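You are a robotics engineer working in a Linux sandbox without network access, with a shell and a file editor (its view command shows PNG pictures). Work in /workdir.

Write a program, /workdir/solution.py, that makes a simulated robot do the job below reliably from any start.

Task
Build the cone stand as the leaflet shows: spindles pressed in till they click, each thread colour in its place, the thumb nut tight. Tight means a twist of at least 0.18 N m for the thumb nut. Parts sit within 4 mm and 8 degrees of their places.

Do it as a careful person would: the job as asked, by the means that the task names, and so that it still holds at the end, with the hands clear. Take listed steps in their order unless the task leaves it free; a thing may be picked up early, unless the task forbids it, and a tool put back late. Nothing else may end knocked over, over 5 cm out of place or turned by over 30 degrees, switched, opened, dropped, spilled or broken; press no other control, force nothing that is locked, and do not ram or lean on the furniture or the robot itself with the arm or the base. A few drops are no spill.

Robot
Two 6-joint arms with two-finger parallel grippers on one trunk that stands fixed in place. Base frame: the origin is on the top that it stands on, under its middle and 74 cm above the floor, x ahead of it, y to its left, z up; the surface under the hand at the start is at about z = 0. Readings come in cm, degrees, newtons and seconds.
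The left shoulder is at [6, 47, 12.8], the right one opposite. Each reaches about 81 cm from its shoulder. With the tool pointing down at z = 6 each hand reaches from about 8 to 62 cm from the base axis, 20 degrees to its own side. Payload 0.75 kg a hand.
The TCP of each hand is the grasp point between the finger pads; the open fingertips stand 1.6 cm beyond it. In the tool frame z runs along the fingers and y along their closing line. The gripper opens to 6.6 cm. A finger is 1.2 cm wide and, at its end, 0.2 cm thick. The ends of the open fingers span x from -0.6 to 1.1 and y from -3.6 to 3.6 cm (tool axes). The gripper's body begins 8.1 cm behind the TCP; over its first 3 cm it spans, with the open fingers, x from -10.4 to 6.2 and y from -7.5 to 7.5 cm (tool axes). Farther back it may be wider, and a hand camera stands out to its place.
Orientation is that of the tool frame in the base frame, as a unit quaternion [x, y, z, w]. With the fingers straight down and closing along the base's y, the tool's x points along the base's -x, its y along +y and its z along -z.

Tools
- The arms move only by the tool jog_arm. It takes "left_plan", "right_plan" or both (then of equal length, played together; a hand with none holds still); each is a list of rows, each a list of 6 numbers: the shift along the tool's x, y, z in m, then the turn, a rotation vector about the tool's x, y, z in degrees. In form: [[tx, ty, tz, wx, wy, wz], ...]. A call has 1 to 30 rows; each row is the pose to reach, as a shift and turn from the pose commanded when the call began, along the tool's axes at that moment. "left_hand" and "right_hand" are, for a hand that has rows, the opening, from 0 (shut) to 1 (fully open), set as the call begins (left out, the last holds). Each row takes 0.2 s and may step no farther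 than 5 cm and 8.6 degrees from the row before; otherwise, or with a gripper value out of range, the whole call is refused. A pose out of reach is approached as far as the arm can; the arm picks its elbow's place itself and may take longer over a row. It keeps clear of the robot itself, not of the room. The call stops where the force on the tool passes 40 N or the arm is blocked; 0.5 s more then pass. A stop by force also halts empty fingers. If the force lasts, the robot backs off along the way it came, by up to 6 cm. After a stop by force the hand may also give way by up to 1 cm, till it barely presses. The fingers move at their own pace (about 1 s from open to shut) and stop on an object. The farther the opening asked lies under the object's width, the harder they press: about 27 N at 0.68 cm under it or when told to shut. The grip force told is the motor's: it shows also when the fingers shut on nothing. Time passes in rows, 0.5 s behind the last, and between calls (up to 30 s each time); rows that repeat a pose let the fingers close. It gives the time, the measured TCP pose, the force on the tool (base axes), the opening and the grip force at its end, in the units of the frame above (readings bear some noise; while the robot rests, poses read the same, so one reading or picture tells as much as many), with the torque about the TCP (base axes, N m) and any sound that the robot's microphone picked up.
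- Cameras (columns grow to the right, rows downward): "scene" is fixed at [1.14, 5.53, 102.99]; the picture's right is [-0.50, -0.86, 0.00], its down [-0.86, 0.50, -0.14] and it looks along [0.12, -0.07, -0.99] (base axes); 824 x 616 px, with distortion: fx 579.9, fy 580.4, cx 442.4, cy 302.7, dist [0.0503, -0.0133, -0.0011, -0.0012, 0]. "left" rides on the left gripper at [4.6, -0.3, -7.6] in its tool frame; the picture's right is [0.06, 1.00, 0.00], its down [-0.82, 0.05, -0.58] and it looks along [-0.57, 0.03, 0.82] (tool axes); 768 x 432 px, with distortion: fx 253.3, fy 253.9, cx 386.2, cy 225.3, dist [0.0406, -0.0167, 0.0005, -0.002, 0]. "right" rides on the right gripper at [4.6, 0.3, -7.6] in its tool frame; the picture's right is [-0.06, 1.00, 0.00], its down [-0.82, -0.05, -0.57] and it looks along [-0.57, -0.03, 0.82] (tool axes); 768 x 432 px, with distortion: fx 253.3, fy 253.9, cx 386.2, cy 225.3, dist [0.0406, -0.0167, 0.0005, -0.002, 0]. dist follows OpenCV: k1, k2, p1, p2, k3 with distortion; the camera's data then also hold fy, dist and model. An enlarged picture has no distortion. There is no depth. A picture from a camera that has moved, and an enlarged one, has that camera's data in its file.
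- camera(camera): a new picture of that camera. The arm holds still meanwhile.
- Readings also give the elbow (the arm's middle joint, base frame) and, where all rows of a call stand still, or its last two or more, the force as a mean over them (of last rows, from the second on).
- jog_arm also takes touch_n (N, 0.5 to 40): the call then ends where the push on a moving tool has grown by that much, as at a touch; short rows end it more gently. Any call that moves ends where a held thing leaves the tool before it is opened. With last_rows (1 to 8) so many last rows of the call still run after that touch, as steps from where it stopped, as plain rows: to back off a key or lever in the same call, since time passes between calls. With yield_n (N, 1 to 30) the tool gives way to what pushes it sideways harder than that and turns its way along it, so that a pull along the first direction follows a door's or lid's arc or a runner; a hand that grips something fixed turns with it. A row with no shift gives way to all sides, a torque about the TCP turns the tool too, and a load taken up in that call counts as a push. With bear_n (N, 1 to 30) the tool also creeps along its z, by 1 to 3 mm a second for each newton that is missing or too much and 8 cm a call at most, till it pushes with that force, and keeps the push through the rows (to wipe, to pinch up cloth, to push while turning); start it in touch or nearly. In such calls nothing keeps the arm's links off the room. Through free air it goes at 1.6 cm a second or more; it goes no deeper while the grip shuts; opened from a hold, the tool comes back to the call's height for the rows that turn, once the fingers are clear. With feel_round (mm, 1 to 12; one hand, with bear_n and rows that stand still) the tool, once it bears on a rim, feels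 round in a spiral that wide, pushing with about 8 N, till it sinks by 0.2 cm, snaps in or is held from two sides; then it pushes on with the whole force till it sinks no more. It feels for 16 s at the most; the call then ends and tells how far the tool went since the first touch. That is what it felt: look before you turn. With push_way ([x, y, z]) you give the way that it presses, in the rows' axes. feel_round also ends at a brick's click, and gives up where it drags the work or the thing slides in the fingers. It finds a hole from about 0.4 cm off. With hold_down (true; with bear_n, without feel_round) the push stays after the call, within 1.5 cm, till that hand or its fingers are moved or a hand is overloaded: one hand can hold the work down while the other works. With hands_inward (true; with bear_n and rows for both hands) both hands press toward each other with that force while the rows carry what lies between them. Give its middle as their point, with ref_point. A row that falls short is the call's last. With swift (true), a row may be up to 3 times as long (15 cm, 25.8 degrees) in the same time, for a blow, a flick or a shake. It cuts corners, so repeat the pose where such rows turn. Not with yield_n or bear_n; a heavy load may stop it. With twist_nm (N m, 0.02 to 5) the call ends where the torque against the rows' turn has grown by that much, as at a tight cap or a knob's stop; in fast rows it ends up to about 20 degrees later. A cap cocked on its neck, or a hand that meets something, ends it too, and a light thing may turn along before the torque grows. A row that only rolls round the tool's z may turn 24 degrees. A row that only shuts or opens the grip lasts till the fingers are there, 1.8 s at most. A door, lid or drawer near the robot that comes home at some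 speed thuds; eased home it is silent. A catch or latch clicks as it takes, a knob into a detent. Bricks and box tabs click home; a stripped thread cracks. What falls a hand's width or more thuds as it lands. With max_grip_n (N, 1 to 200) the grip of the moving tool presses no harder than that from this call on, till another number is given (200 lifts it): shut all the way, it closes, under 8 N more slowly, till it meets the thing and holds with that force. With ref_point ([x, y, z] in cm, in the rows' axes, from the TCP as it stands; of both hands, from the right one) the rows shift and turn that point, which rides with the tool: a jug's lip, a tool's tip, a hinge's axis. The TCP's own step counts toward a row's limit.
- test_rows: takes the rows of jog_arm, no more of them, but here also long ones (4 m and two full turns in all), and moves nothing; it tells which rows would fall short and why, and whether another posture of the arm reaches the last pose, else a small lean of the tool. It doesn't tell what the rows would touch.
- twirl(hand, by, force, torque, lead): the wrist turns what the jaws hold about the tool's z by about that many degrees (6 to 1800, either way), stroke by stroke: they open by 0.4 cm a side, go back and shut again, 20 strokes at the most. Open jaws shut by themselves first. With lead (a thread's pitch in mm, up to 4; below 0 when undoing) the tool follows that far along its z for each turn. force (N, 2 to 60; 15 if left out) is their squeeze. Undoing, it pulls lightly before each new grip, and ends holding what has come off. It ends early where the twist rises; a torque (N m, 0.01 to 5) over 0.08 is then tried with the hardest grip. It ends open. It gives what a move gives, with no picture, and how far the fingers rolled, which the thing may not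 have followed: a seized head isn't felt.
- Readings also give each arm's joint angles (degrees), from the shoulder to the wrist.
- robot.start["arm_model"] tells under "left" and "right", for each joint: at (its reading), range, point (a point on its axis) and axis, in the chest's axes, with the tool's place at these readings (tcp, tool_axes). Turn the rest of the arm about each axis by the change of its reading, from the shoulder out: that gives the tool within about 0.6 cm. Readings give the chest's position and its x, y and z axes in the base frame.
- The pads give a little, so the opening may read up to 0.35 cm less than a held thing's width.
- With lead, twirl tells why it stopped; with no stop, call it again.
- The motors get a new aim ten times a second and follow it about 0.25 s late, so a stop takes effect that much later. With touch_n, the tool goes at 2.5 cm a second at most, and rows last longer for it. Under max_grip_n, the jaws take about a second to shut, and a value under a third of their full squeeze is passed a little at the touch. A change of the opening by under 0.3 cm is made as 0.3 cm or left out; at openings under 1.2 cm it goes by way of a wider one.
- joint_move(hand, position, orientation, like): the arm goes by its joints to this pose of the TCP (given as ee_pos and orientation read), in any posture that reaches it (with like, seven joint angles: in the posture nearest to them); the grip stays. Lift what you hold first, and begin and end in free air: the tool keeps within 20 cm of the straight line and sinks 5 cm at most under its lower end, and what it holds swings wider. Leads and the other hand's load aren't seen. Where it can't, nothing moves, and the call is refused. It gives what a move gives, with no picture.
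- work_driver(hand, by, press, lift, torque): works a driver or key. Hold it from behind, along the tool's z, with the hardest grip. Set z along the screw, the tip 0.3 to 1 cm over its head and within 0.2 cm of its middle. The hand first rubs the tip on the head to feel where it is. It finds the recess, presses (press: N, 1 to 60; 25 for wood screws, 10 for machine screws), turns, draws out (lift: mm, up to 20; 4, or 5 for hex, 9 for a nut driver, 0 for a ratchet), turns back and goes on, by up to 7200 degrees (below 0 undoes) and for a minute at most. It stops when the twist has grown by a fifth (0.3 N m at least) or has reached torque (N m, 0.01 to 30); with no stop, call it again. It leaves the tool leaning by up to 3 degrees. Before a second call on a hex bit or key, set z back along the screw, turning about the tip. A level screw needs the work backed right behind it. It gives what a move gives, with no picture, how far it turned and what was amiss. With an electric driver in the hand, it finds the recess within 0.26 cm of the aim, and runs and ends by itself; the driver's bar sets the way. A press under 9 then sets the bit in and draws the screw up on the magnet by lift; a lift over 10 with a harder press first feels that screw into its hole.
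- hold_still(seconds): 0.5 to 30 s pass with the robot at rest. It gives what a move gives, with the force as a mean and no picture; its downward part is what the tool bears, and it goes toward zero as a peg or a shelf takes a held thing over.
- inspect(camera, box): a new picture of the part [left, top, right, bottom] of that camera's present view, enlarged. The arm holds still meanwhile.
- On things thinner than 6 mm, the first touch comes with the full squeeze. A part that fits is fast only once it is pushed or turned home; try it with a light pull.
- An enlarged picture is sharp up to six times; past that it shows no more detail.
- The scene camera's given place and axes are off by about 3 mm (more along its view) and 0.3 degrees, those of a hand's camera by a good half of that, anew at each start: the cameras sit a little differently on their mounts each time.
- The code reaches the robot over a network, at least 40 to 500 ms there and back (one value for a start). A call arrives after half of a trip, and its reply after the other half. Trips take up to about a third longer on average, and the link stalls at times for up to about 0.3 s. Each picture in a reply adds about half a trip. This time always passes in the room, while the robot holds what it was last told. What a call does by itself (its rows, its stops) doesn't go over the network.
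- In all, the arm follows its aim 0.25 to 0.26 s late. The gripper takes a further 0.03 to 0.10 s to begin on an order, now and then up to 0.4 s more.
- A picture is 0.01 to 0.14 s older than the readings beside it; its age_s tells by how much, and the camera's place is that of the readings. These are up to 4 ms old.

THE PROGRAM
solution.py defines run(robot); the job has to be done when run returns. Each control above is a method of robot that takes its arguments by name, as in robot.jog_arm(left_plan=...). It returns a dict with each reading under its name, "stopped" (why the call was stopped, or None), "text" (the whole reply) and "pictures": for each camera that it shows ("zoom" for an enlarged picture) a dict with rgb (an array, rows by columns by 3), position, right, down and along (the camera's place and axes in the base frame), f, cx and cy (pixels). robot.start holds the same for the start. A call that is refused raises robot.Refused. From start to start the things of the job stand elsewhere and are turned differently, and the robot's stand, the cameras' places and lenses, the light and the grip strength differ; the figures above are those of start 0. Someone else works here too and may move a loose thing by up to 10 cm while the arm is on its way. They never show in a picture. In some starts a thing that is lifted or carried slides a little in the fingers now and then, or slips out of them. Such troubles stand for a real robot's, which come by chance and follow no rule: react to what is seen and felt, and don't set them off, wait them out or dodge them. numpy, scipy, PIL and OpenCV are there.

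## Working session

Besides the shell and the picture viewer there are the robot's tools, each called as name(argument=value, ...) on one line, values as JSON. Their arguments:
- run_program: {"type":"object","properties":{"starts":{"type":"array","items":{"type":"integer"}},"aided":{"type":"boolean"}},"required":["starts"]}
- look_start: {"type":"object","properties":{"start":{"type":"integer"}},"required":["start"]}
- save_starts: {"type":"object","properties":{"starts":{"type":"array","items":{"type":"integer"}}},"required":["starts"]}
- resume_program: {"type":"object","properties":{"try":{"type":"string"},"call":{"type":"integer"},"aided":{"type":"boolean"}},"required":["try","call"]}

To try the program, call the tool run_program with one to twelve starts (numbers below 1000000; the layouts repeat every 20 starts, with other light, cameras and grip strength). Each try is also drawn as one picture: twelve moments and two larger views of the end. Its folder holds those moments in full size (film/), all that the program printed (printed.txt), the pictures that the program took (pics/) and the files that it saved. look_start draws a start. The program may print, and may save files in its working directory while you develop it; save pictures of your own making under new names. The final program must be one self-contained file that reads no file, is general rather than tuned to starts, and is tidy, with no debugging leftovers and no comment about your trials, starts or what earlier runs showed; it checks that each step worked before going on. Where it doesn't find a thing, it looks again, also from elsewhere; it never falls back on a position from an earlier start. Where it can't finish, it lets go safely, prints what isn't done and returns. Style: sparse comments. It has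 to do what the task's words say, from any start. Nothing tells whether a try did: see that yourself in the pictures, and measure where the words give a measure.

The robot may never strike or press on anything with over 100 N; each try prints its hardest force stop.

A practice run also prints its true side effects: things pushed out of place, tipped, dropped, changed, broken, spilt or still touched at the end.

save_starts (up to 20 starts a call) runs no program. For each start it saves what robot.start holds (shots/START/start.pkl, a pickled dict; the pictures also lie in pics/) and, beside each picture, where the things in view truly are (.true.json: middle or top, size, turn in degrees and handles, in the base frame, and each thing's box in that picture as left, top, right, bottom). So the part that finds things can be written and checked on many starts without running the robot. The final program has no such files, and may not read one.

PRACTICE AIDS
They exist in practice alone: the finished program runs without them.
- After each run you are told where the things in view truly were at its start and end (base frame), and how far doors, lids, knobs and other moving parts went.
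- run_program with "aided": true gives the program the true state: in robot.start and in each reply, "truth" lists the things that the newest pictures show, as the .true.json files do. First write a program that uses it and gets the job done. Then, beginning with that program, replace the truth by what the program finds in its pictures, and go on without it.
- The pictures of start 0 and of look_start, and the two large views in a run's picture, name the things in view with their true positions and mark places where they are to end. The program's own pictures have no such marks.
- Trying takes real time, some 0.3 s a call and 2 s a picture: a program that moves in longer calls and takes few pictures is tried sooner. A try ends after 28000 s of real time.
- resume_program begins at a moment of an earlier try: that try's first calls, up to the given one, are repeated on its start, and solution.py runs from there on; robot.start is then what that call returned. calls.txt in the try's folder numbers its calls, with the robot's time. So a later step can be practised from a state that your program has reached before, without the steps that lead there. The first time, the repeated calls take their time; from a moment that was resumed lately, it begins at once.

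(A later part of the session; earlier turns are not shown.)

```bash
cd /workdir && cat src/a_geo.py src/b_kinds.py
```

```text
"""Builds the cone thread stand. Lengths are in cm, angles in degrees, poses are 4x4 matrices."""
from contextlib import contextmanager
from functools import lru_cache
from itertools import cycle, product

import cv2
import numpy as np
from scipy.optimize import least_squares
from scipy.spatial import ConvexHull
from scipy.spatial.transform import Rotation

UP = np.array([0.0, 0.0, 1.0])
norm = np.linalg.norm


class Trouble(Exception):
    """A step did not work and may be tried again."""


class Unfit(Trouble):
    """A part has to be put down and taken anew."""


class Lost(Trouble):
    """A thing is not where it was."""

    def __init__(self, thing):
        super().__init__('the %s is not where it was' % thing.name)
        self.thing = thing


# ---------------------------------------------------------------- geometry

def unit(v):
    return np.asarray(v, float) / (norm(v, axis=-1, keepdims=True) + 1e-12)


def turn(vector):
    return Rotation.from_rotvec(vector, degrees=True).as_matrix()


def angles(R):
    return Rotation.from_matrix(R[:3, :3]).as_rotvec(degrees=True)


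def pose(place=(0, 0, 0), R=None):
    T = np.eye(4)
    T[:3, 3] = place
    if R is not None:
        T[:3, :3] = R[:3, :3]
    return T


def spin(angle, axis=2):
    c, s = np.cos(np.radians(angle)), np.sin(np.radians(angle))
    i, j = (axis + 1) % 3, (axis + 2) % 3
    T = np.eye(4)
    T[i, i], T[i, j], T[j, i], T[j, j] = c, -s, s, c
    return T


def inv(T):
    return pose(-T[:3, :3].T @ T[:3, 3], T[:3, :3].T)


def put(T, points):
    return np.asarray(points, float) @ T[:3, :3].T + T[:3, 3]


def nudge(d):
    return pose(d[:3], turn(d[3:]))


def raised(T, height):
    return pose(height * UP) @ T


def about(centre, T):
    return pose(centre) @ T @ pose(-np.asarray(centre))


def between(A, B, share):
    return pose(A[:3, 3] + share * (B[:3, 3] - A[:3, 3]), turn(share * angles(B @ inv(A))) @ A[:3, :3])


def angle_of(a, b):
    return np.degrees(np.arccos(np.clip(unit(a) @ unit(b), -1, 1)))


def heading_of(v):
    return np.degrees(np.arctan2(v[1], v[0]))


def lean(heading, tilt):
    """Tool axes that point down and lean toward the heading, with the jaws closing level."""
    return spin(heading) @ spin(180 - tilt, 1)


def box(xs, ys, zs):
    return np.array(list(product(xs, ys, zs)), float)


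def lathe(*profile, sides=16):
    a = np.arange(sides) * 2 * np.pi / sides
    return np.vstack([np.c_[r * np.cos(a), r * np.sin(a), np.full(sides, z)] for z, r in profile])


class Solid:
    """A union of convex pieces."""

    def __init__(self, pieces, spacing=0.6):
        hulls = [ConvexHull(piece) for piece in pieces]
        planes = [np.unique(hull.equations.round(4), axis=0) for hull in hulls]
        self.planes = np.array([np.resize(p, (max(map(len, planes)), 4)) for p in planes])
        self.corners = np.vstack(pieces)
        self.low, self.high = self.corners.min(0), self.corners.max(0)
        self.middle = (self.low + self.high) / 2
        points = [self.corners]
        for a, b, c in np.vstack([hull.points[hull.simplices] for hull in hulls]):
            n = int(max(norm(b - a), norm(c - a), norm(c - b)) / spacing) + 1
            i, j = np.triu_indices(n + 1)
            points.append(a + np.outer(i / n, b - a) + np.outer(1 - j / n, c - a))
        points = np.vstack(points)
        self.cloud = points[np.unique((points / spacing).round(), axis=0, return_index=True)[1]]

    def heights(self, points):
        flat = self.planes.reshape(-1, 4)
        return (points @ flat[:, :3].T + flat[:, 3]).reshape(-1, *self.planes.shape[:2])

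    def distance(self, T, points, margins=0.0):
        """The least distance of the points from the solid at T, up to 3 cm."""
        points = (points - T[:3, 3]) @ T[:3, :3]
        points = points[((points > self.low - 4) & (points < self.high + 4)).all(1)]
        return np.min(self.heights(points).max(2) - margins, initial=3.0)

    def hides(self, points, eye, grown=0.0):
        """Whether the solid lies between each point and the eye."""
        a, b = self.heights(points) - grown, self.heights(eye[None]) - grown
        crossing = a / np.where(a == b, 1e-9, a - b)
        enters = np.where(a > 0, np.where(b > 0, 2, crossing), 0).max(2)
        leaves = np.where((b > 0) & (a <= 0), crossing, 1).min(2)
        return ((enters < leaves) & (b > 0).any(2)).any(1)


# ---------------------------------------------------------------- shapes
# An edge sample is a point, its tangent, its outward direction and a sign: 1 if brighter inside, -1 if darker.

def line(a, b, out, sign=0, step=0.5):
    a, b = np.array(a, float), np.array(b, float)
    n = max(2, int(norm(b - a) / step))
    return np.hstack([a + (b - a) * (np.arange(n)[:, None] + 0.5) / n, np.tile(np.r_[unit(b - a), out, sign], (n, 1))])


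def ring(centre, radius, sign=0):
    n = int(14 + 10 * radius)
    out = lathe((0, 1), sides=n)
    return np.c_[centre + radius * out, np.cross(UP, out), out, np.full(n, sign)]


def outline(corners, z, sign=0, step=0.5):
    """The sides of a level polygon, given counter-clockwise."""
    corners = [np.r_[corner, z] for corner in corners]
    return np.vstack([line(a, b, unit(np.cross(b - a, UP)), sign, step)
                      for a, b in zip(corners, corners[1:] + corners[:1])])


def rectangle(x, y, half_x, half_y):
    return [(x + i * half_x, y + j * half_y) for i, j in ((1, -1), (1, 1), (-1, 1), (-1, -1))]


def posts(corners, low, high, step=0.4):
    return np.vstack([line((*c, low), (*c, high), unit(np.r_[c - np.mean(corners, 0), 0]), 0, step) for c in corners])


class Kind:
    """A part's shape. Its origin is the middle of its foot, and z points up as it is built in."""

    def __init__(self, pieces, edges, tone, flanks=(), spins=(0,), spacing=0.6):
        self.solid = Solid(pieces, spacing)
        self.fixed, self.flanks, self.tone = np.vstack(edges), flanks, tone
        self.spins = [spin(a) for a in spins]
        self.round = len(spins) > 4

    def edges(self, eye):
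        """The edge samples that are seen from the eye, with the outlines of round flanks."""
        found = [self.fixed]
        for z0, r0, z1, r1, sign in self.flanks:
            cosine = (r0 - (r0 - r1) / (z1 - z0) * (eye[2] - z0)) / (norm(eye[:2]) + 1e-9)
            for side in (-1, 1) if abs(cosine) < 1 else ():
                out = spin(heading_of(eye) + side * np.degrees(np.arccos(cosine)))[:3, 0]
                found.append(line(r0 * out + z0 * UP, r1 * out + z1 * UP, out, sign, 0.35))
        found = np.vstack(found)
        return found[~self.solid.hides(found[:, :3], eye, -0.02)]


MAT = 0.6
PLATE, SOCKET_TOP, SPINDLE_FOOT = 2.0, 5.4, 0.8
HOLES = [(-1.7, 7.8), (-1.7, 0.0), (-1.7, -7.8)]
SOCKET = (4.7, 0.0)
SHAFT, TENON, STUD = 20.35, 21.55, 23.1
ANY = range(0, 360, 15)

BASE = Kind([box((-6.5, 6.5), (-12, 12), (0, PLATE)), box((3.33, 6.07), (-1.37, 1.37), (PLATE, SOCKET_TOP))],
            [outline(rectangle(0, 0, 6.5, 12), PLATE, 1, 0.6), outline(rectangle(0, 0, 6.5, 12), 0, 0, 1.2),
             outline(rectangle(*SOCKET, 1.37, 1.37), SOCKET_TOP, 0, 0.35),
             outline(rectangle(*SOCKET, 0.75, 0.75), SOCKET_TOP - 0.2, -1, 0.3),
             posts(rectangle(*SOCKET, 1.37, 1.37), PLATE, SOCKET_TOP)]
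            + [ring((*hole, PLATE), 0.55, -1) for hole in HOLES], 'white', spacing=0.9)
SPINDLE = Kind([lathe((0, 0.4), (0.1, 0.5), (8.4, 0.5), (8.5, 0.4))],
               [ring((0, 0, 8.5), 0.4), ring((0, 0, 0.1), 0.5)], 'steel', [(0.1, 0.5, 8.4, 0.5, 0)], ANY, 0.4)
PAD = Kind([lathe((0, 2.8), (1, 2.8), sides=24)],
           [ring((0, 0, 1), 2.8), ring((0, 0, 0), 2.8), ring((0, 0, 1), 0.6, -1)], 'white', (), ANY)
HOLDER = Kind([lathe((0, 1.9), (0.3, 1.9), (4.5, 1.2))],
              [ring((0, 0, 0), 1.9, -1), ring((0, 0, 4.5), 1.2), ring((0, 0, 4.5), 0.58)],
              'black', [(0.3, 1.9, 4.5, 1.2, -1)], ANY)
CONES = [Kind([lathe((0, 2.68), (0.7, 2.68), (7.9, 2.1), (8.5, 1.75)), lathe((8.5, 1.25), (9.6, 1.13))],
              [ring((0, 0, 0), 2.68), ring((0, 0, 9.6), 1.13, 1), ring((0, 0, 9.6), 0.9, -1)],
              tone, [(0.7, 2.68, 7.9, 2.1, 0)], ANY) for tone in ('red', 'yellow', 'blue')]
MAST = Kind([box((-0.7, 0.7), (-0.7, 0.7), (0, SHAFT)), box((-0.5, 0.5), (-0.5, 0.5), (SHAFT, TENON)),
             lathe((TENON, 0.35), (STUD, 0.35))],
            [posts(rectangle(0, 0, 0.7, 0.7), 0, SHAFT, 0.7), outline(rectangle(0, 0, 0.7, 0.7), 0, 0, 0.25),
             outline(rectangle(0, 0, 0.7, 0.7), SHAFT, 0, 0.25), posts(rectangle(0, 0, 0.5, 0.5), SHAFT, TENON, 0.3),
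             outline(rectangle(0, 0, 0.5, 0.5), TENON, 0, 0.3), ring((0, 0, STUD), 0.3)],
            'steel', [(TENON, 0.35, STUD, 0.35, 0)], (0, 90, 180, 270), 0.5)
BAR_RIM = [(1.3, -1.3), (1.3, 1.3), (-1.3, 1.3), (-1.3, 0.65), (-5.5, 0.65), (-5.5, 9), (-7.3, 9),
           (-7.3, -9), (-5.5, -9), (-5.5, -0.65), (-1.3, -0.65), (-1.3, -1.3)]
BAR = Kind([box((-1.3, 1.3), (-1.3, 1.3), (0, 1.2)), box((-5.5, -1.3), (-0.65, 0.65), (0, 1.2)),
            box((-7.3, -5.5), (-9, 9), (0, 1.2))],
           [outline(BAR_RIM, 1.2), outline(BAR_RIM, 0, 0, 0.8), outline(rectangle(0, 0, 0.53, 0.53), 1.2, 0, 0.25)], 'teal')
NUT = Kind([lathe((0, 0.85), (0.48, 0.85)), lathe((0.48, 1.23), (0.58, 1.29), (1.4, 1.29), (1.5, 1.2))],
           [ring((0, 0, 0), 0.85, -1), ring((0, 0, 0.48), 1.23), ring((0, 0, 1.5), 1.2), ring((0, 0, 1.5), 0.41)],
           'black', [(0.58, 1.29, 1.4, 1.29, -1)], ANY)
BLOCK = Kind([box((-2.75, 2.75), (-7.3, 7.3), (0, 2.4))],
             [outline(rectangle(0, 0, 2.75, 7.3), 2.4), outline(rectangle(0, 0, 2.75, 7.3), 0)], 'wood', spacing=0.9)
BOARD = Kind([box((-16.5, 16.5), (-32, 32), (0, MAT))], [outline(rectangle(0, 0, 16.5, 32), MAT, 0, 1.5)], 'grey', spacing=9)
SLOPE = spin(-60, 1)
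LEAFLET = Kind([put(SLOPE, box((0, 30), (-21, 21), (-0.4, 0)))],
               [line(put(SLOPE, a), put(SLOPE, b), SLOPE[:3, :3] @ out, 1, 1.0) for a, b, out in (
                   ((0, -21, 0), (0, 21, 0), (-1, 0, 0)), ((0, 21, 0), (30, 21, 0), (0, 1, 0)),
                   ((0, -21, 0), (30, -21, 0), (0, -1, 0)), ((30, -21, 0), (30, 21, 0), (1, 0, 0)))], 'white', spacing=1.2)

TRUNK = Solid([lathe((0, 4.6), (8, 4.6)), lathe((8, 2.8), (30, 2.8))], 1.2)
ARM_FOOT = Solid([lathe((0, 9), (8, 9)), lathe((8, 6), (16, 6))], 1.5)
LIMB = Solid([lathe((0, 3.5), (31, 3.5), sides=6)], 30)
RESTS = Solid([box((11.7, 15.3), (y - 0.5, y + 0.5), (MAT, 1.3)) for y in (-6.5, 6.5)])
CLUTTER = Solid([box((-12, 20), (-60, -40), (0, 8))], 1.5)  # the table past the mat's right end is not free
FINGER = np.array([(x, y, z) for z, xs, ys in ((1.6, (-0.1, 1.1), (0, 0.25)), (-1, (-1.1, 1.55), (0.15, 1.4)),
                                               (-5.3, (-2.9, 2.9), (0.6, 2.4)), (-7.7, (-2.9, 2.9), (0.6, 2.4)))
                   for x, y in product(xs, ys)])
HAND_MARGINS = np.array([0, 0, 0.25, 0.4, 0.6, 0.6])


@lru_cache(None)
def hand_solid(gap):
    fingers = [(FINGER + (0, gap / 2, 0)) * (1, side, 1) for side in (-1, 1)]
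    return Solid(fingers + [box((-3, 3), (-7.5, 7.5), (-11, -7.7)), box((3, 6.3), (-1.6, 1.6), (-12, -7.7)),
                            box((-11.5, -3), (-2.3, 2.3), (-14, -9.4)), box((-3.5, 3.5), (-3.5, 3.5), (-23, -11))], 1.5)


def finger_edges(gap):
    y = gap / 2
    return np.vstack([edge for s in (-1, 1) for edge in (
        line((1.01, s * (y + 0.18), 1.19), (1.51, s * (y + 1.38), -1.41), (1, s, 0), -1, 0.18),
        line((0.81, s * (y - 0.03), 1.69), (-0.09, s * (y - 0.03), 1.69), (0, -s, 0), -1, 0.11),
        line((-0.29, s * (y + 0.03), 1.19), (-2.31, s * (y + 0.58), -4.41), (0, -s, 0), -1, 0.25))])


class Thing:
    def __init__(self, name, kind, T, carrier=None):
        self.name, self.kind, self.T, self.carrier = name, kind, T, carrier

    @property
    def middle(self):
        return put(self.T, self.kind.solid.middle)

    @property
    def corners(self):
        return put(self.T, self.kind.solid.corners)
```

```bash
cd /workdir && cat src/c_view.py src/d_arm.py
```

```text
# ---------------------------------------------------------------- pictures

class View:
    def __init__(self, picture):
        self.image = cv2.GaussianBlur(picture['rgb'].astype(np.float32), (0, 0), 0.7)
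        self.size = np.array(self.image.shape[1::-1])
        axes = np.column_stack([picture['right'], picture['down'], picture['along']])
        self.T = pose(picture['position'], Rotation.from_matrix(axes).as_matrix())
        self.f = np.array([picture['f'], picture.get('fy', picture['f'])])
        self.centre = np.array([picture['cx'], picture['cy']])
        self.distortion = np.array(picture.get('dist', np.zeros(5)), float)
        self.rgb = picture['rgb']  #dev

    def pixels(self, points):
        """Where points of the camera's frame show."""
        depth = np.maximum(points[..., 2], 1e-3)
        x, y = points[..., 0] / depth, points[..., 1] / depth
        k1, k2, p1, p2 = self.distortion[:4]
        r2 = np.minimum(x * x + y * y, 3.6)
        gain = 1 + r2 * (k1 + k2 * r2)
        return np.stack([x * gain + 2 * p1 * x * y + p2 * (r2 + 2 * x * x),
                         y * gain + 2 * p2 * x * y + p1 * (r2 + 2 * y * y)], -1) * self.f + self.centre

    def project(self, points):
        return self.pixels(put(inv(self.T), points))

    def shows(self, uv):
        return ((uv > 2) & (uv < self.size - 3)).all(-1)

    def sample(self, uv, image=None):
        uv = uv.astype(np.float32)
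        return cv2.remap(self.image if image is None else image, uv[..., 0], uv[..., 1], cv2.INTER_LINEAR,
                         borderMode=cv2.BORDER_REPLICATE)

    def tone(self, name):
        """A map in which a part of that colour stands out from its surroundings by about 1."""
        r, g, b = np.moveaxis(np.log(self.image + 8), 2, 0)
        return {'red': lambda: np.clip(r - np.maximum(g, b), 0.2, 0.6) / 0.25,
                'yellow': lambda: np.clip(np.minimum(r, g) - b - np.maximum(r - g - 0.2, 0), 0.1, 1) / 0.25,
                'blue': lambda: np.maximum(b - np.maximum(r, g), -0.1) / 0.2,
                'teal': lambda: np.maximum(np.minimum(g, b) - r, -0.1) / 0.18,
                'wood': lambda: (r - b) / 0.25,
                'grey': lambda: (b - r) / 0.25,
                'white': lambda: np.minimum(np.minimum(r, g), b) / 0.2,
                'black': lambda: -np.maximum(np.maximum(r, g), b) / 0.7,
                'steel': lambda: g / 0.2}[name]()

    def trace(self, M, edges):
        """Pixels and outward normals of the edges of a body at M in the camera's frame."""
        points = put(M, edges[:, :3])
        uv = self.pixels(points)
        along, out = (self.pixels(points + 0.01 * edges[:, i:i + 3] @ M[:3, :3].T) - uv for i in (3, 6))
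        normal = unit(along)[:, ::-1] * (1, -1)
        return uv, normal * np.where((out * normal).sum(1) < 0, -1, 1)[:, None]

    def seek(self, uv, normal, signs, reach):
        """How far along each normal the likeliest edge lies, and how strong it is."""
        steps = np.arange(-reach - 1.5, reach + 1.51, 0.5)
        spots = uv[:, None] + normal[:, None] * steps[:, None]
        across = normal[:, None, ::-1] * (1, -1)
        colours = sum(self.sample(spots + k * across) for k in (-2, -1, 0, 1, 2)) / 5
        change = colours[:, :-4] - colours[:, 4:]
        strength = norm(change, axis=2) / np.sqrt(colours[:, 2:-2].mean(2) + 20) / 1.6
        strength *= (change.sum(2) * signs[:, None] >= 0) & self.shows(spots[:, 2:-2])
        a, b, c = strength[:, :-2], strength[:, 1:-1], strength[:, 2:]
        peaks = b * ((b >= a) & (b > c))
        steps = steps[3:-3]
        best = ((np.minimum(peaks, 3) ** 0.7 + 0.01 * peaks) * np.exp(-0.5 * (steps / reach) ** 2)).argmax(1)
        at = np.arange(len(uv)), best
        return steps[best] + 0.25 * (a - c)[at] / np.minimum((a - 2 * b + c)[at], -1e-6), peaks[at]


def in_sight(view, points, screens):
    """Which points show in the view past the screens, each a solid with its pose."""
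    seen = view.shows(view.project(points))
    for solid, T, grown in screens:
        if seen.any():
            seen[seen] = ~solid.hides(put(inv(T), points[seen]), put(inv(T), view.T[:3, 3]), grown)
    return seen


def edges_in(view, kind, T, screens):
    edges = kind.edges(put(inv(T), view.T[:3, 3]))
    return edges[in_sight(view, put(T, edges[:, :3]), screens)]


def align(links, spreads, reaches):
    """Finds the small pose changes, within their spreads, that lay model edges on the edges in the pictures.

    A link is a view, edge samples and a function from the changes to the body's pose in that camera's frame.
    Gives the changes and, for each link, which of its samples were matched.
    """
    size = 6 * len(spreads)
    firmness = 1 / np.r_[np.ravel(spreads), np.full(len(links), 0.4)] ** 2
    state = np.zeros(size + len(links))
    owner = np.concatenate([np.full(len(edges), k) for k, (_, edges, _) in enumerate(links)])

    def changes(x):
        return [nudge(d) for d in x[:size].reshape(-1, 6)]

    for reach in reaches:
        now, tried = changes(state), [changes(state + step) for step in 0.01 * np.eye(size, len(state))]
        rows = []
        for k, (view, edges, place) in enumerate(links):
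            if len(edges):
                uv, normal = view.trace(place(now), edges)
                span = max(1.5, round(reach * view.f[0] / np.median(put(place(now), edges[:, :3])[:, 2])))
                slopes = np.zeros((len(edges), len(state)))
                for i, other in enumerate(tried):
                    slopes[:, i] = ((view.pixels(put(place(other), edges[:, :3])) - uv) * normal).sum(1) / 0.01
                slopes[:, size + k] = edges[:, 9]
                offset, strength = view.seek(uv + normal * edges[:, 9:] * state[size + k], normal, edges[:, 9], span)
                rows.append(np.c_[slopes, offset, strength, np.full(len(edges), span)])
        if not rows:
            return changes(state), [np.zeros(0, bool)] * len(links)
        rows = np.vstack(rows)
        slopes, (offset, strength, span) = rows[:, :-3], rows[:, -3:].T
        step = np.zeros(len(state))
        for share in (1, 0.5, 0.3, 0.2):
            scale = np.maximum(share * span, 0.7)
            weight = np.clip((strength - 0.25) / 0.8, 0, 1) / (1 + ((offset - slopes @ step) / scale) ** 2) ** 2
            step = np.linalg.solve(slopes.T @ (slopes * weight[:, None]) + np.diag(firmness),
                                   slopes.T @ (weight * offset) - firmness * state)
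        state += step
    matched = (abs(offset - slopes @ step) < np.maximum(0.6 * span, 1)) & (strength > 0.45)
    DEV.overlay(links, changes(state), matched, owner)  #dev
    return changes(state), [matched[owner == k] for k in range(len(links))]


def share_of(matched):
    return sum(map(np.sum, matched)) / max(sum(map(len, matched)), 14)


def rim_pairs(view, kind, T, width):
    """Pairs of points just inside and just outside the outline of a part at T."""
    eye = put(inv(T), view.T[:3, 3])
    edges = kind.edges(eye)
    rays = unit(edges[:, :3] - eye)
    out = width * unit(np.cross(rays, edges[:, 3:6]))
    first, second = (kind.solid.hides(edges[:, :3] + side * out + 30 * rays, eye) for side in (-1, 1))
    out, points = (out * np.where(first, 1, -1)[:, None])[first != second], edges[first != second, :3]
    every = slice(None, None, len(points) // 45 + 1)
    return put(T, (points - out)[every]), put(T, (points + out)[every])


def scan(view, kind, poses, radius, step=0.35):
    """Places within a radius of the poses where the outline of a part shows by its colour: (score, pose), best first."""
    tone = view.tone(kind.tone)
    found = []
    for T in poses:
        cells = max(1, int(min(radius, 0.06 * norm(T[:3, 3] - view.T[:3, 3])) / step))
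        grid = step * box(range(-cells, cells + 1), range(-cells, cells + 1), (0,))
        pitch = (2 * cells + 1) * step
        tiles = range(-round(radius / pitch - 0.01), round(radius / pitch - 0.01) + 1)
        peaks = []
        for shift in pitch * box(tiles, tiles, (0,)):
            tile = pose(shift) @ T
            if not view.shows(view.project(put(tile, kind.solid.corners))).any():
                continue
            inner, outer = (view.project(p + grid[:, None]) for p in rim_pairs(view, kind, tile, max(step, 0.3)))
            if inner.shape[1] < 6:
                continue
            contrast = view.sample(inner, tone) - view.sample(outer, tone)
            contrast = np.tanh(1.3 * np.maximum(abs(contrast) if kind.tone == 'steel' else contrast, -0.3))
            score = np.where(view.shows(inner) & view.shows(outer), contrast, 0.3).mean(1)
            top = cv2.dilate(score.reshape(2 * cells + 1, -1), np.ones((5, 5))).ravel()
            peaks += [(score[k], shift + grid[k]) for k in np.flatnonzero((score >= top) & (score > 0.42))]
        kept = []
        for score, shift in sorted(peaks, key=lambda pair: -pair[0])[:150]:
            if all(norm(shift - other) > 2 for other in kept):
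                kept.append(shift)
                found.append((score, pose(shift) @ T))
    return sorted(found, key=lambda pair: -pair[0])


# ---------------------------------------------------------------- arms

UPPER_ARM, ELBOW_BEND, FOREARM, WRIST = 30.6, 11.23, 30.0, 19.97
LOWEST = np.array([-74.5, -100, 20, -165, 14, -170])  # the waist stops short of the robot's own body
HIGHEST = np.array([74.5, 66, 172, 165, 121, 170])
FRICTION = np.array([0.27, 0.55, 0.45, 0.06, 0.08, 0.2])
UNFELT = np.array([0.04, 0.05, 0.06, 0.03, 0.03, 0.2])
GIVE = np.array([0, 0.19, 0.28, 0, 0, 0])  # degrees for each N m
WIDEST = 6.6


def wrist_point(u):
    """The wrist's distance from the waist's axis and its height over the shoulder."""
    a, b = np.radians([u[1] + ELBOW_BEND, u[1] + u[2]])
    return UPPER_ARM * np.sin(a) + FOREARM * np.sin(b), UPPER_ARM * np.cos(a) + FOREARM * np.cos(b)


def fold(out, up):
    """Shoulder and elbow angles that put the wrist there."""
    bend = np.arccos(np.clip((out ** 2 + up ** 2 - UPPER_ARM ** 2 - FOREARM ** 2) / (2 * UPPER_ARM * FOREARM), -1, 1))
    rise = np.arctan2(out, up) - np.arctan2(FOREARM * np.sin(bend), UPPER_ARM + FOREARM * np.cos(bend))
    return np.degrees(rise) - ELBOW_BEND, np.degrees(bend) + ELBOW_BEND


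class Arm:
    """Keeps the joint readings u, and a model of where the tool truly is for them."""

    def __init__(self, robot, name):
        self.robot, self.name = robot, name
        self.side = 1 if name == 'left' else -1
        self.shoulder = np.add(robot.start['chest position'], (6, 47 * self.side, 0))
        self.offsets, self.shift, self.fix = np.zeros(6), np.zeros(3), np.eye(4)
        self.slack = np.zeros(6)
        self.held = self.grasp = self.width = self.pushed = None
        self.clicked = False
        self.read(robot.start)
        self.lens = View(robot.start['pictures'][name])
        self.told_mount = inv(self.forward(self.u)) @ self.lens.T
        self.mount = self.told_mount.copy()
        self.home = np.array([-12 * self.side, -25, 105, 0, 85, 0.0])

    def forward(self, u):
        out, up = wrist_point(u)
        R = spin(u[0]) @ spin(u[1] + u[2], 1) @ spin(u[3]) @ spin(u[4], 1) @ spin(u[5])
        return pose(self.shoulder + put(spin(u[0]), (out, 0, up)) + WRIST * R[:3, 2], R)

    def inverse(self, T):
        wrist = T[:3, 3] - WRIST * T[:3, 2] - self.shoulder
        waist, (shoulder, elbow) = heading_of(wrist), fold(norm(wrist[:2]), wrist[2])
        M = spin(-shoulder - elbow, 1) @ spin(-waist) @ T
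        return np.array([waist, shoulder, elbow, heading_of(M[:2, 2]), angle_of(M[:3, 2], UP),
                         heading_of((-M[2, 0], M[2, 1]))])

    def tool_at(self, u):
        return pose(self.shift) @ self.forward(u + self.offsets) @ self.fix

    def joints_for(self, T):
        return self.inverse(pose(-self.shift) @ T @ inv(self.fix)) - self.offsets

    @property
    def tool(self):
        return self.tool_at(self.u)

    def elbow_room(self, u):
        """How much farther the upper arm may lean out toward the wall on the right."""
        return 8 + UPPER_ARM * np.sin(np.radians(u[1])) * np.sin(np.radians(u[0])) * (self.side < 0)

    def reaches(self, u):
        return (u > LOWEST).all() and (u < HIGHEST).all() and u[2] + self.offsets[2] > ELBOW_BEND + 5 and self.elbow_room(u) > 0

    def strain(self, T):
        """How awkward the posture for T is; infinite out of reach."""
        u = self.joints_for(T)
        if not self.reaches(u):
            return np.inf
        cramps = np.array([(62 - u[2]) / 14, (35 - u[4]) / 20, (abs(u[0]) - 70) / 6, (u[2] - 160) / 10])
        return (np.maximum(cramps, 0) ** 2).sum() + (u[3] / 90) ** 2 + (u[5] / 120) ** 2

    def bones(self, u):
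        """Points along the middle of the upper arm and the forearm."""
        a = np.radians(u[1] + ELBOW_BEND)
        elbow = UPPER_ARM * np.array([np.sin(a), 0, np.cos(a)])
        out, up = wrist_point(u)
        return self.shoulder + put(spin(u[0]), np.r_[np.linspace(elbow / 2, elbow, 4), np.linspace(elbow, (out, 0, up), 9)])

    def read(self, reply):
        self.reply = reply
        self.u = self.inverse(pose(reply[self.name + '_ee_pos'],
                                   Rotation.from_quat(reply[self.name + '_orientation']).as_matrix()))
        self.gap = reply[self.name + '_finger_gap']
        self.force = np.array(reply[self.name + '_contact_force'])
        self.clicked |= any(sound in reply.get('text', '') for sound in ('snap', 'click'))
        self.follow()

    def follow(self):
        if self.held:
            self.held.T = self.tool @ inv(self.grasp)

    def aim(self, u, slack):
        """The command that brings the soft joints to rest at u, given the way each last turned."""
        return self.forward(u + np.array([0, -0.02 * wrist_point(u)[0], -0.58, 0, -0.12, 0]) + FRICTION * slack)

    def rows(self, path):
        rest, slack = self.u if self.pushed is None else self.pushed, self.slack
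        back = inv(self.aim(rest, slack))
        rows, slacks = [], []
        for u in path:
            turning = abs(u - rest) > UNFELT
            rest, slack = np.where(turning, u, rest), np.where(turning, np.sign(u - rest), slack)
            change = back @ self.aim(rest, slack)
            rows.append((change[:3, 3] / 100).tolist() + angles(change).tolist())
            slacks.append(slack)
        return rows, slacks

    def play(self, path, gap=None, touching=False, **options):
        """Runs through the joint readings of the path; says why if it was stopped.

        A touching tool may end short of the path's end, and the next move sets out from that end.
        """
        if gap is not None:
            options[self.name + '_hand'] = float(np.clip(gap / WIDEST, 0, 1))
        for part in np.array_split(np.array(path), -(-len(path) // 30)):
            rows, slacks = self.rows(part)
            before = self.u, self.slack  #dev
            self.read(self.robot.jog_arm(**{self.name + '_plan': rows}, **options))
            DEV.keep('moves', (self.name, before, part, slacks[-1], self.u, options, {k: v for k, v in self.reply.items() if k != 'pictures'}))  #dev
            DEV.heard(self)  #dev
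            stopped = self.reply['stopped']
            self.slack = slacks[norm(part - self.u, axis=1).argmin() if stopped else -1]
            self.pushed = part[-1] if touching and not stopped else None
            if stopped:
                return stopped

    def paced(self, at, pace):
        """Rows along the joint path at(0..1), about pace cm apart, that ease in and out."""
        shares = np.linspace(0, 1, 41)
        poses = [self.forward(at(s)) for s in shares]
        steps = [max(norm(A[:3, 3] - B[:3, 3]), 0.5 * norm(angles(inv(A) @ B))) + 1e-6 for A, B in zip(poses, poses[1:])]
        count = int(sum(steps) / pace * 1.2) + 2
        eased = np.cumsum(np.minimum(np.minimum(np.arange(count) + 1, (count - np.arange(count)) ** 1.5 / 2), 2.5))
        eased = np.interp(eased / eased[-1] * sum(steps), np.r_[0, np.cumsum(steps)], shares)
        return [at(s) for s in eased]

    def straight(self, T, pace=1.5):
        start = self.tool
        return self.paced(lambda share: self.joints_for(between(start, T, share)), pace)

    def slide(self, T, pace=1.5, **options):
        path = self.straight(T, pace)
        if not all((u > LOWEST - 5).all() and (u < HIGHEST + 4).all() for u in path):
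            raise Trouble('a straight move is out of reach')
        return self.play(path, **options)

    def rates(self, point):
        """How a point of the tool shifts and how the tool turns for a degree of each joint."""
        T = self.tool
        moved = [self.tool_at(self.u + step) for step in 0.1 * np.eye(6)]
        return np.array([np.r_[put(M, point) - put(T, point), angles(M @ inv(T))] for M in moved]).T / 0.1

    def steered(self, T, point):
        """Readings that put a point of the tool where it is at T, if possible without the sticky waist and elbow."""
        miss = np.r_[put(T, point) - put(self.tool, point), angles(T @ inv(self.tool))]
        rates, weights = self.rates(point) * (0, 1, 0, 1, 1, 1), np.repeat((200, 1), 3)
        step = np.linalg.lstsq(rates * weights[:, None], miss * weights, rcond=None)[0]
        return self.u + step if norm((miss - rates @ step)[3:]) < 2 else self.joints_for(T)

    def trim(self, T, point, within=0.1, tries=2):
        """Brings a point of the tool onto its place at T, in height only roughly."""
        for _ in range(tries):
            miss = put(T, point) - put(self.tool, point)
            DEV.note('  trim', miss, angles(T @ inv(self.tool)))  #dev
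            if norm(miss[:2]) < within and abs(miss[2]) < 0.2:
                break
            self.play([self.steered(raised(T, -miss[2] * (abs(miss[2]) < 0.2)), point)] * 2)

    def creep(self, T, point):
        """A short step toward T that adds to the push of the steps before it."""
        start = self.u if self.pushed is None else self.pushed
        self.play([start + self.steered(T, point) - self.u] * 2, touching=True)

    def relax(self):
        if self.pushed is not None:
            self.play(np.linspace(self.pushed, self.u, 3)[1:])

    def bear(self, T, point, newtons):
        """Presses straight down with a point of the tool, which keeps its place at T but for the height."""
        u = self.joints_for(raised(T, put(self.tool, point)[2] - put(T, point)[2]))
        u = u - GIVE * newtons * np.degrees(self.rates(point)[2]) / 100
        self.play(np.linspace(self.u if self.pushed is None else self.pushed, u, 4)[1:], touching=True)

    def jaws(self, gap, **options):
        touching = self.pushed is not None
        self.play([self.pushed if touching else self.u] * 3, gap, touching, **options)

    def screens(self):
        upper = pose(self.shoulder) @ spin(self.u[0]) @ spin(self.u[1] + ELBOW_BEND, 1)
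        lower = upper @ pose(UPPER_ARM * UP) @ spin(self.u[2] - ELBOW_BEND, 1)
        return [(hand_solid(round(self.gap, 1)), self.tool, 0.25), (LIMB, upper, 0), (LIMB, lower, 0)]

    def cloud(self):
        sleeve = lathe((-3, 3), (0, 4.5), (3, 3), sides=6)
        return np.vstack([put(self.tool, hand_solid(round(self.gap)).cloud), (self.bones(self.u)[:, None] + sleeve).reshape(-1, 3)])

    @property
    def load(self):
        return self.held and (self.held.kind.solid, self.grasp)

    def look(self, points=None):
        """A picture by the hand's camera, enlarged round the points if there are any."""
        self.lens.T = self.tool @ self.mount
        frame = None if points is None else zoom_box(self.lens, points)
        if frame:
            reply = self.robot.inspect(camera=self.name, box=frame)
        else:
            reply = self.robot.camera(camera=self.name)
        DEV.truth = reply.get('truth', [])  #dev
        view = View(reply['pictures']['zoom' if frame else self.name])
        self.u = self.inverse(view.T @ inv(self.told_mount))
        self.follow()
        view.T = self.tool @ self.mount
        return view


def zoom_box(view, points):
    uv = np.clip(view.project(points), 0, view.size)
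    half = np.maximum((uv.max(0) - uv.min(0)) / 2, view.size / 9)
    half = view.size * (half / view.size).max()
    if half[0] < 0.42 * view.size[0]:
        centre = np.clip((uv.max(0) + uv.min(0)) / 2, half, view.size - half)
        return [int(v) for v in np.r_[centre - half, centre + half]]
```

```bash
cd /workdir && cat src/e_room.py src/f_cal.py src/g_find.py
```

```text
# ---------------------------------------------------------------- the room and ways through it

SWEEP = np.array([1, 1, 1, 0.5, 0.5, 0.4])


def explore(start, goal, advance):
    """Grows a tree of free moves from each end, toward random postures, till they meet. Gives waypoints or None."""
    random, trees = np.random.default_rng(), ([[start]], [[goal]])
    low, high = np.maximum(np.minimum(start, goal) - 35, LOWEST), np.minimum(np.maximum(start, goal) + 35, HIGHEST)
    for count in range(500):
        target, tips = random.uniform(low, high), [None, None]
        for side in (count % 2, 1 - count % 2):
            near = min(trees[side], key=lambda branch: norm((branch[-1] - target) * SWEEP))
            target = advance(near[-1], target)
            tips[side] = near + [target]
            trees[side].append(tips[side])
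        if np.allclose(tips[0][-1], tips[1][-1]):
            way, short = tips[0] + tips[1][-2::-1], [start]
            while len(way) > 1:
                way = way[next((k for k in range(len(way) - 1, 1, -1) if np.allclose(advance(way[0], way[k]), way[k])), 1):]
                short.append(way[0])
            DEV.note('  explored', count, len(short))  #dev
            return short


class Room:
    """The arms and everything they must keep clear of."""

    def __init__(self, robot):
        self.robot = robot
        self.arms = [Arm(robot, 'left'), Arm(robot, 'right')]
        self.things, self.mat = [], None
        self.scene_shift = np.zeros(3)
        self.furniture = [(TRUNK, np.eye(4))] + [(ARM_FOOT, pose(arm.shoulder * (1, 1, 0))) for arm in self.arms]

    def other(self, arm):
        return self.arms[arm is self.arms[0]]

    def all(self, kind):
        return [thing for thing in self.things if thing.kind is kind]

    @property
    def base(self):
        return self.all(BASE)[0]

    def riders(self, carrier):
        return [thing for thing in self.things if thing.carrier is carrier]

    def loose(self, kind):
        return [thing for thing in self.all(kind) if thing.carrier is not self.base]

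    def move(self, thing, T):
        change = T @ inv(thing.T)
        for each in [thing] + self.riders(thing):
            each.T = change @ each.T

    def scene(self):
        reply = self.robot.camera(camera='scene')
        DEV.truth = reply.get('truth', [])  #dev
        view = View(reply['pictures']['scene'])
        view.T = pose(self.scene_shift) @ view.T
        return view

    def screens(self, but=()):
        return ([(thing.kind.solid, thing.T, 0.1) for thing in self.things if thing not in but]
                + [screen for arm in self.arms if arm not in but for screen in arm.screens()] + [(TRUNK, np.eye(4), 0.3)])

    def solids(self, but=()):
        return (self.furniture + ([(RESTS, self.mat.T), (CLUTTER, self.mat.T)] if self.mat else [])
                + [(thing.kind.solid, thing.T) for thing in self.things if thing not in but])

    def taken(self, point, but=()):
        return any(solid.distance(T, point[None]) < 0.3 for solid, T in self.solids(but) if solid not in (RESTS, CLUTTER))

    def cloud(self, arm=None, but=()):
        """Surface points of all things, and of the arm that is not this one."""
        points = [put(T, solid.cloud) for solid, T in self.solids(but)]
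        return np.vstack(points + [self.other(arm).cloud()] if arm else points)

    def clearance(self, arm, u, gap, cloud, load=None, floor=MAT):
        """The room left round the arm at u, and round its load: a solid with the tool's pose in its frame."""
        T, hand = arm.tool_at(u), hand_solid(round(gap, 1))
        heights = put(T, hand.corners)[:, 2] - floor
        high = cloud[cloud[:, 2] > 9]
        room = [hand.distance(T, cloud, HAND_MARGINS), heights[2 * len(FINGER):].min() - 1,
                heights.min() + 0.6, arm.elbow_room(u) + 2.2, norm(high[:, None] - arm.bones(u)[-6:], axis=2).min() - 4.5]
        if load:
            solid, at = load[0], T @ inv(load[1])
            room += [solid.distance(at, cloud), put(at, solid.corners)[:, 2].min() - floor]
        return min(room)

    def route(self, arm, goal):
        """Joint waypoints to the goal: up, over and down as low as leaves room, else any way round."""
        cloud, start = self.cloud(arm, [arm.held]), arm.u
        ends = [(arm.forward(u)[:3, 3], self.clearance(arm, u, arm.gap, cloud, arm.load)) for u in (start, goal)]

        def lifted(u, height, farthest):
            out = min(wrist_point(u)[0], farthest, np.sqrt(max(59.5 ** 2 - height ** 2, 0)))
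            while arm.elbow_room(np.r_[u[0], fold(out, height)]) < 0.5:
                out += 1
            shift = put(spin(u[0]), (out - wrist_point(u)[0], 0, height - wrist_point(u)[1]))
            return np.clip(arm.inverse(pose(shift) @ arm.forward(u)), LOWEST, HIGHEST)

        def advance(a, b, room):
            """The last posture on the way from a to b that leaves the room, or near the ends nearly as much as they do."""
            for u in np.linspace(a, b, int(abs((b - a) * SWEEP).max() / 1.6) + 2)[1:]:
                wanted = min(room, *(spare - 0.3 + 0.05 * room * norm(arm.forward(u)[:3, 3] - end) for end, spare in ends))
                if self.clearance(arm, u, arm.gap, cloud, arm.load) < wanted or wrist_point(u)[1] > 52:
                    break
                a = u
            return a

        ways = [[start, goal]]
        for farthest, rise in [(60, rise) for rise in (0, 3, 7, 12, 18)] + [(38, rise) for rise in (3, 10, 20)]:
            height = min(max(wrist_point(u)[1] for u in (start, goal)) + rise, 48)
            ways.append([start] + [lifted(u, height, out) for u, out in (
                (start, 60), (start, farthest), (goal, farthest), (goal, 60))] + [goal])
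        for room, way in product((2.4, 1.6), ways):
            if all(np.allclose(advance(a, b, room), b) for a, b in zip(way, way[1:])):
                return way
        DEV.note('explore', np.array([e[1] for e in ends]))  #dev
        return explore(start, goal, lambda a, b: advance(a, b, 1.6))

    def travel(self, arm, goal, gap=None, alone=False):
        """Moves through free air to a tool pose or to joint readings. An idle arm in the way is parked first."""
        if np.shape(goal) == (4, 4):
            if norm(goal[:3, 3] - arm.tool[:3, 3]) > 8:
                arm.fix = np.eye(4)
            goal = arm.joints_for(goal)
        other = self.other(arm)
        alone = alone or other.held or other.pushed is not None
        if not alone and self.clearance(arm, goal, WIDEST, other.cloud(), arm.load, -9) < 2:
            self.park(other, True)
        way = self.route(arm, goal)
        if way is None and not alone and self.park(other, True):
            way = self.route(arm, goal)
        if way is None:
            raise Trouble('no free way for the %s arm' % arm.name)
        way = np.array(way)
        along = np.r_[0, np.cumsum(norm(np.diff(way, axis=0), axis=1) + 1e-6)]
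        path = arm.paced(lambda s: np.array([np.interp(s * along[-1], along, joint) for joint in way.T]), 3.0)
        stopped = arm.play(path, gap)
        if stopped or norm(arm.forward(arm.u)[:3, 3] - arm.forward(goal)[:3, 3]) > 2:
            DEV.note('travel', arm.reply['text'])  #dev
            raise Trouble('the %s arm did not get there: %s' % (arm.name, stopped))

    def park(self, arm, alone=False):
        if abs(arm.u - arm.home).max() > 5:
            self.travel(arm, arm.home, alone=alone)
            return True


# ---------------------------------------------------------------- calibration

def fit_fingers(arm, view):
    """Places the camera on the hand by where the fingers show."""
    changes, (matched,) = align([(view, finger_edges(arm.gap), lambda D: inv(arm.told_mount) @ D[0])],
                                [(0.2, 0.2, 0.25, 0.1, 0.1, 0.1)], (0.5, 0.35, 0.2, 0.1, 0.08))
    if matched.mean() > 0.6:
        arm.mount = pose(-changes[0][:3, 3]) @ arm.told_mount
    DEV.note('fingers', arm.name, changes[0][:3, 3], matched.mean())  #dev


def sighting(arm, target, heading, tilt, distance, off_axis=16):
    """The tool pose from which the camera sees the target just over the fingertips."""
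    R = lean(heading, tilt)
    return pose(target - put(R, arm.mount[:3, 3] + distance * spin(-off_axis, 1)[:3, 2]), R)


def find_camera(room, arm, view, base, slack):
    """The camera's true pose from a picture of the base, when it may be turned by up to slack degrees."""
    tone = cv2.GaussianBlur(view.tone('white'), (0, 0), 1.5)
    rim = BASE.fixed[(BASE.fixed[:, 9] == 1)]
    inner, outer = (put(inv(view.T) @ base.T, rim[:, :3] + side * 0.4 * rim[:, 6:9]) for side in (-1, 1))
    sweep = np.arange(-slack, slack + 0.1, 0.7)
    turns = turn(box(sweep, sweep, np.linspace(-slack, slack, 7) * 0.7))
    fingers = np.zeros(tone.shape, np.float32)
    for finger in np.split(hand_solid(round(arm.gap, 1)).corners[:2 * len(FINGER)], 2):
        corners = put(inv(arm.mount), finger[finger[:, 2] > -6])
        cv2.fillConvexPoly(fingers, cv2.convexHull(view.pixels(corners).astype(np.int32)), 1)
    inner, outer = (view.pixels(np.einsum('kij,nj->kni', turns, points)) for points in (inner, outer))
    clear = view.shows(outer) & (view.sample(inner, fingers) + view.sample(outer, fingers) == 0)
    scores = np.where(clear, np.tanh(view.sample(inner, tone) - view.sample(outer, tone)), 0.4).mean(1)
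    view.T = view.T @ pose(R=turns[scores.argmax()].T)
    for spread, reaches in ((1.5, (1.0, 0.7, 0.5, 0.3)), (0.7, (0.3, 0.2, 0.15))):
        M = inv(view.T) @ base.T
        edges = edges_in(view, BASE, base.T, room.screens([base, arm]))
        edges = edges[~hand_solid(round(arm.gap, 1)).hides(put(arm.mount @ M, edges[:, :3]), arm.mount[:3, 3], 0.25)]
        changes, (matched,) = align([(view, edges, lambda D: inv(D[0]) @ M)], [spread * np.array([1, 1, 1, 3, 3, 3])], reaches)
        view.T = view.T @ changes[0]
    return view.T, matched


def calibrate(room, arm):
    """Learns the joints' offsets from pictures of the base."""
    base = room.base
    target = put(base.T, (0, 0, PLATE))
    outward = heading_of(target - arm.shoulder)
    seen = []

    def misfit(x):
        errors = [x[:6] / 2.5, x[6:] / (0.9, 0.9, 0.3)]
        for u, T, distance in seen:
            error = inv(T) @ pose(x[6:]) @ arm.forward(u + x[:6]) @ arm.mount
            errors += [error[:3, 3] / 0.3, angles(error) / 0.5, (put(error, (0, 0, distance)) - (0, 0, distance)) / 0.15]
        return np.concatenate(errors)

    for swing, tilt, distance, off_axis in ((0, 15, 30, 22), (55, 10, 25, 18), (0, 42, 27, 16), (-50, 25, 27, 18),
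                                            (15, 8, 38, 40), (25, 25, 30, 18), (-25, 15, 32, 25)):
        T = sighting(arm, target, outward + swing * arm.side, tilt, distance, off_axis)
        u = arm.joints_for(T)
        if len(seen) == 5 or not arm.reaches(u) or room.clearance(arm, u, WIDEST, room.cloud(arm)) < 2.5:
            continue
        room.travel(arm, T, WIDEST)
        view = arm.look()
        if not seen:
            fit_fingers(arm, view)
            view.T = arm.tool @ arm.mount
        T, matched = find_camera(room, arm, view, base, 8 if len(seen) < 1 else 4)
        DEV.note('cal', arm.name, swing, tilt, matched.mean(), matched.sum(), (T - arm.tool @ arm.mount)[:3, 3], angles(T @ inv(arm.tool @ arm.mount)))  #dev
        if matched.sum() > 45 and matched.mean() > 0.5:
            seen.append((arm.u, T, distance))
            x = least_squares(misfit, np.zeros(9), loss='soft_l1').x
            arm.offsets, arm.shift = x[:6], x[6:]
    DEV.note('offsets', arm.name, arm.offsets, arm.shift)  #dev
    DEV.keep('cal', (arm.name, seen, arm.mount))  #dev
    if len(seen) < 3:
        raise Trouble('the %s camera does not find the base' % arm.name)


# ---------------------------------------------------------------- finding things

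def resting(kind, place, yaw, fallen=False, floor=MAT):
    """The pose of a part with its middle over the place, standing or on its side."""
    R = spin(yaw)
    if fallen:
        z0, r0, z1, r1, _ = kind.flanks[0]
        R = R @ spin(90 + np.degrees(np.arctan2(r0 - r1, z1 - z0)), 0)
    T = R @ pose(-kind.solid.middle)
    return pose((*place[:2], floor - put(T, kind.solid.corners)[:, 2].min())) @ T


def refine(view, kind, T, screens, rise=0.3, tilt=0.5, reaches=(0.6, 0.4, 0.25, 0.15)):
    """Fits a part's edges, starting from T. Gives its pose, the share of edges that match and their number."""
    middle = put(T, kind.solid.middle)
    changes, (matched,) = align([(view, edges_in(view, kind, T, screens), lambda D: inv(view.T) @ about(middle, D[0]) @ T)],
                                [(0.6, 0.6, rise, tilt, tilt, 0.01 if kind.round and T[2, 2] > 0.9 else 5)], reaches)
    return about(middle, changes[0]) @ T, matched.sum() / max(len(matched), 12), matched.sum()


def spot(room, view, kind, poses, radius, but=(), least=0.55):
    """The likeliest part of that kind round the poses that is not known yet: (merit, pose), or None."""
    screens, found = room.screens(but), []
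    step = 0.6 if norm(kind.solid.high - kind.solid.low) > 16 and kind is not MAST else 0.35
    for score, T in [(0.7, T) for T in poses if radius < 3] + scan(view, kind, poses, radius, step):
        middle = put(T, kind.solid.middle)
        if len(found) == 5:
            break
        if in_sight(view, put(T, kind.fixed[::3, :3]), screens).mean() < 0.4 or room.taken(middle, but):
            continue
        T, share, _ = refine(view, kind, T, screens, 0.05, 0.1) if kind is SPINDLE else refine(view, kind, T, screens, 0.3, 3 if kind.round else 0.1)
        found.append(((score + share) / 2, T))
    DEV.cands = [round(f[0], 2) for f in sorted(found, key=lambda pair: -pair[0])]  #dev
    found = max(found, key=lambda pair: pair[0], default=None)
    return found if found and found[0] > least else None


PARTS = [('base', BASE, 1), ('leaflet', LEAFLET, 1), ('spindle block', BLOCK, 1), ('red cone', CONES[0], 1),
         ('yellow cone', CONES[1], 1), ('blue cone', CONES[2], 1), ('guide bar', BAR, 1), ('foam pad', PAD, 3),
         ('cone holder', HOLDER, 3), ('mast', MAST, 1), ('thumb nut', NUT, 1)]


def stances(kind, place, any_way=False):
    """The ways in which a part may rest at the place: as laid out, or in any way."""
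    if kind is LEAFLET:
        return [resting(kind, place, 0, floor=0)]
    if kind.round:
        fallen = range(0, 180 if kind is SPINDLE else 360, 12) if any_way and kind.flanks else ()
        return [resting(kind, place, 0)] + [resting(kind, place, yaw, True) for yaw in fallen]
    yaws = range(0, 360, 5) if any_way else (0,) if kind is BLOCK else (0, 180)
    return [resting(kind, place, yaw, kind is MAST, MAT + 0.7 * (kind is MAST)) for yaw in yaws]


def survey(room, views, least, any_way=False):
    """Adds the parts that are still unknown and show in the views. Gives the names of those that stay unknown."""
    missing = []
    for name, kind, count in PARTS:
        for _ in range(count - len(room.all(kind))):
            place, radius = ((50, 0), 18) if kind is LEAFLET else ((24, 0), 40)
            found = [spot(room, view, kind, stances(kind, place, any_way and not kind.round), radius, least=least)
                     for view in views]
            found = max(filter(None, found), key=lambda pair: pair[0], default=None)
            if not found:
                missing.append(name)
                break
            DEV.note('found', name, found[0], put(found[1], kind.solid.middle), heading_of(found[1][:3, 0]))  #dev
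            room.things.append(Thing(name, kind, found[1]))
            if kind is BLOCK:
                block = room.things[-1]
                room.things += [Thing('spindle', SPINDLE, block.T @ pose((0, y, 0.5)), block) for y in (-4.8, 0, 4.8)]
    return missing


def overview(room, arm):
    """Pictures of the arm's side of the table by its own camera."""
    for x, y, distance in ((32, 24, 32), (12, 22, 32), (38, 5, 34)):
        target = np.array([x, y * arm.side, 0])
        poses = [sighting(arm, target, heading, tilt, distance) for heading in range(0, 360, 20) for tilt in (0, 15, 30)]
        cloud = room.cloud(arm)
        for T in sorted(poses, key=lambda T: arm.strain(T) + T[2, 2] * 4)[:12]:
            if arm.strain(T) < 9 and room.clearance(arm, arm.joints_for(T), WIDEST, cloud) > 2:
                room.travel(arm, T, WIDEST)
                yield arm.look()
                break


def refresh(room, view):
    """Follows the loose things that have been moved, as far as the view shows them."""
    held = [arm.held for arm in room.arms]
    for thing in room.things:
        if thing.carrier or thing in held or thing.kind is LEAFLET:
            continue
        screens, own = room.screens([thing]), [thing] + room.riders(thing)
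        if in_sight(view, put(thing.T, thing.kind.fixed[:, :3]), screens).mean() < 0.5:
            continue
        if refine(view, thing.kind, thing.T, screens, reaches=(0.6, 0.4, 0.25))[1] > 0.5:
            continue
        turns = [0] if thing.kind.round and thing.T[2, 2] > 0.9 else range(-30, 31, 6)
        found = spot(room, view, thing.kind, [about(thing.middle, spin(a)) @ thing.T for a in turns], 12, own, 0.7)
        DEV.note('refresh', thing.name, found and found[0], found and (found[1] - thing.T)[:3, 3])  #dev
        if found and norm(put(found[1], thing.kind.solid.middle) - thing.middle) > 1:
            room.move(thing, found[1])


def looks_round(room):
    """Pictures of the table: by the scene camera with the arms out of the way, then by the free hands' cameras."""
    for arm in room.arms:
        room.park(arm)
    yield room.scene()
    for arm in room.arms:
        if not arm.held:
            yield from overview(room, arm)
            room.park(arm)


def look_again(room, thing):
    """Finds a thing that has been moved or has fallen."""
    kind, own = thing.kind, [thing] + room.riders(thing)
    for view in looks_round(room):
        refresh(room, view)
        searches = [([thing.T], 2)] + [(stances(kind, room.mat.middle, any_way), 42) for any_way in (False, True)]
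        for poses, radius in searches:
            found = spot(room, view, kind, poses, radius, own, 0.68)
            DEV.note('again', thing.name, radius, len(poses), DEV.cands, found and put(found[1], kind.solid.middle))  #dev
            if found:
                if radius > 2:
                    thing.carrier = None
                return room.move(thing, found[1])
```

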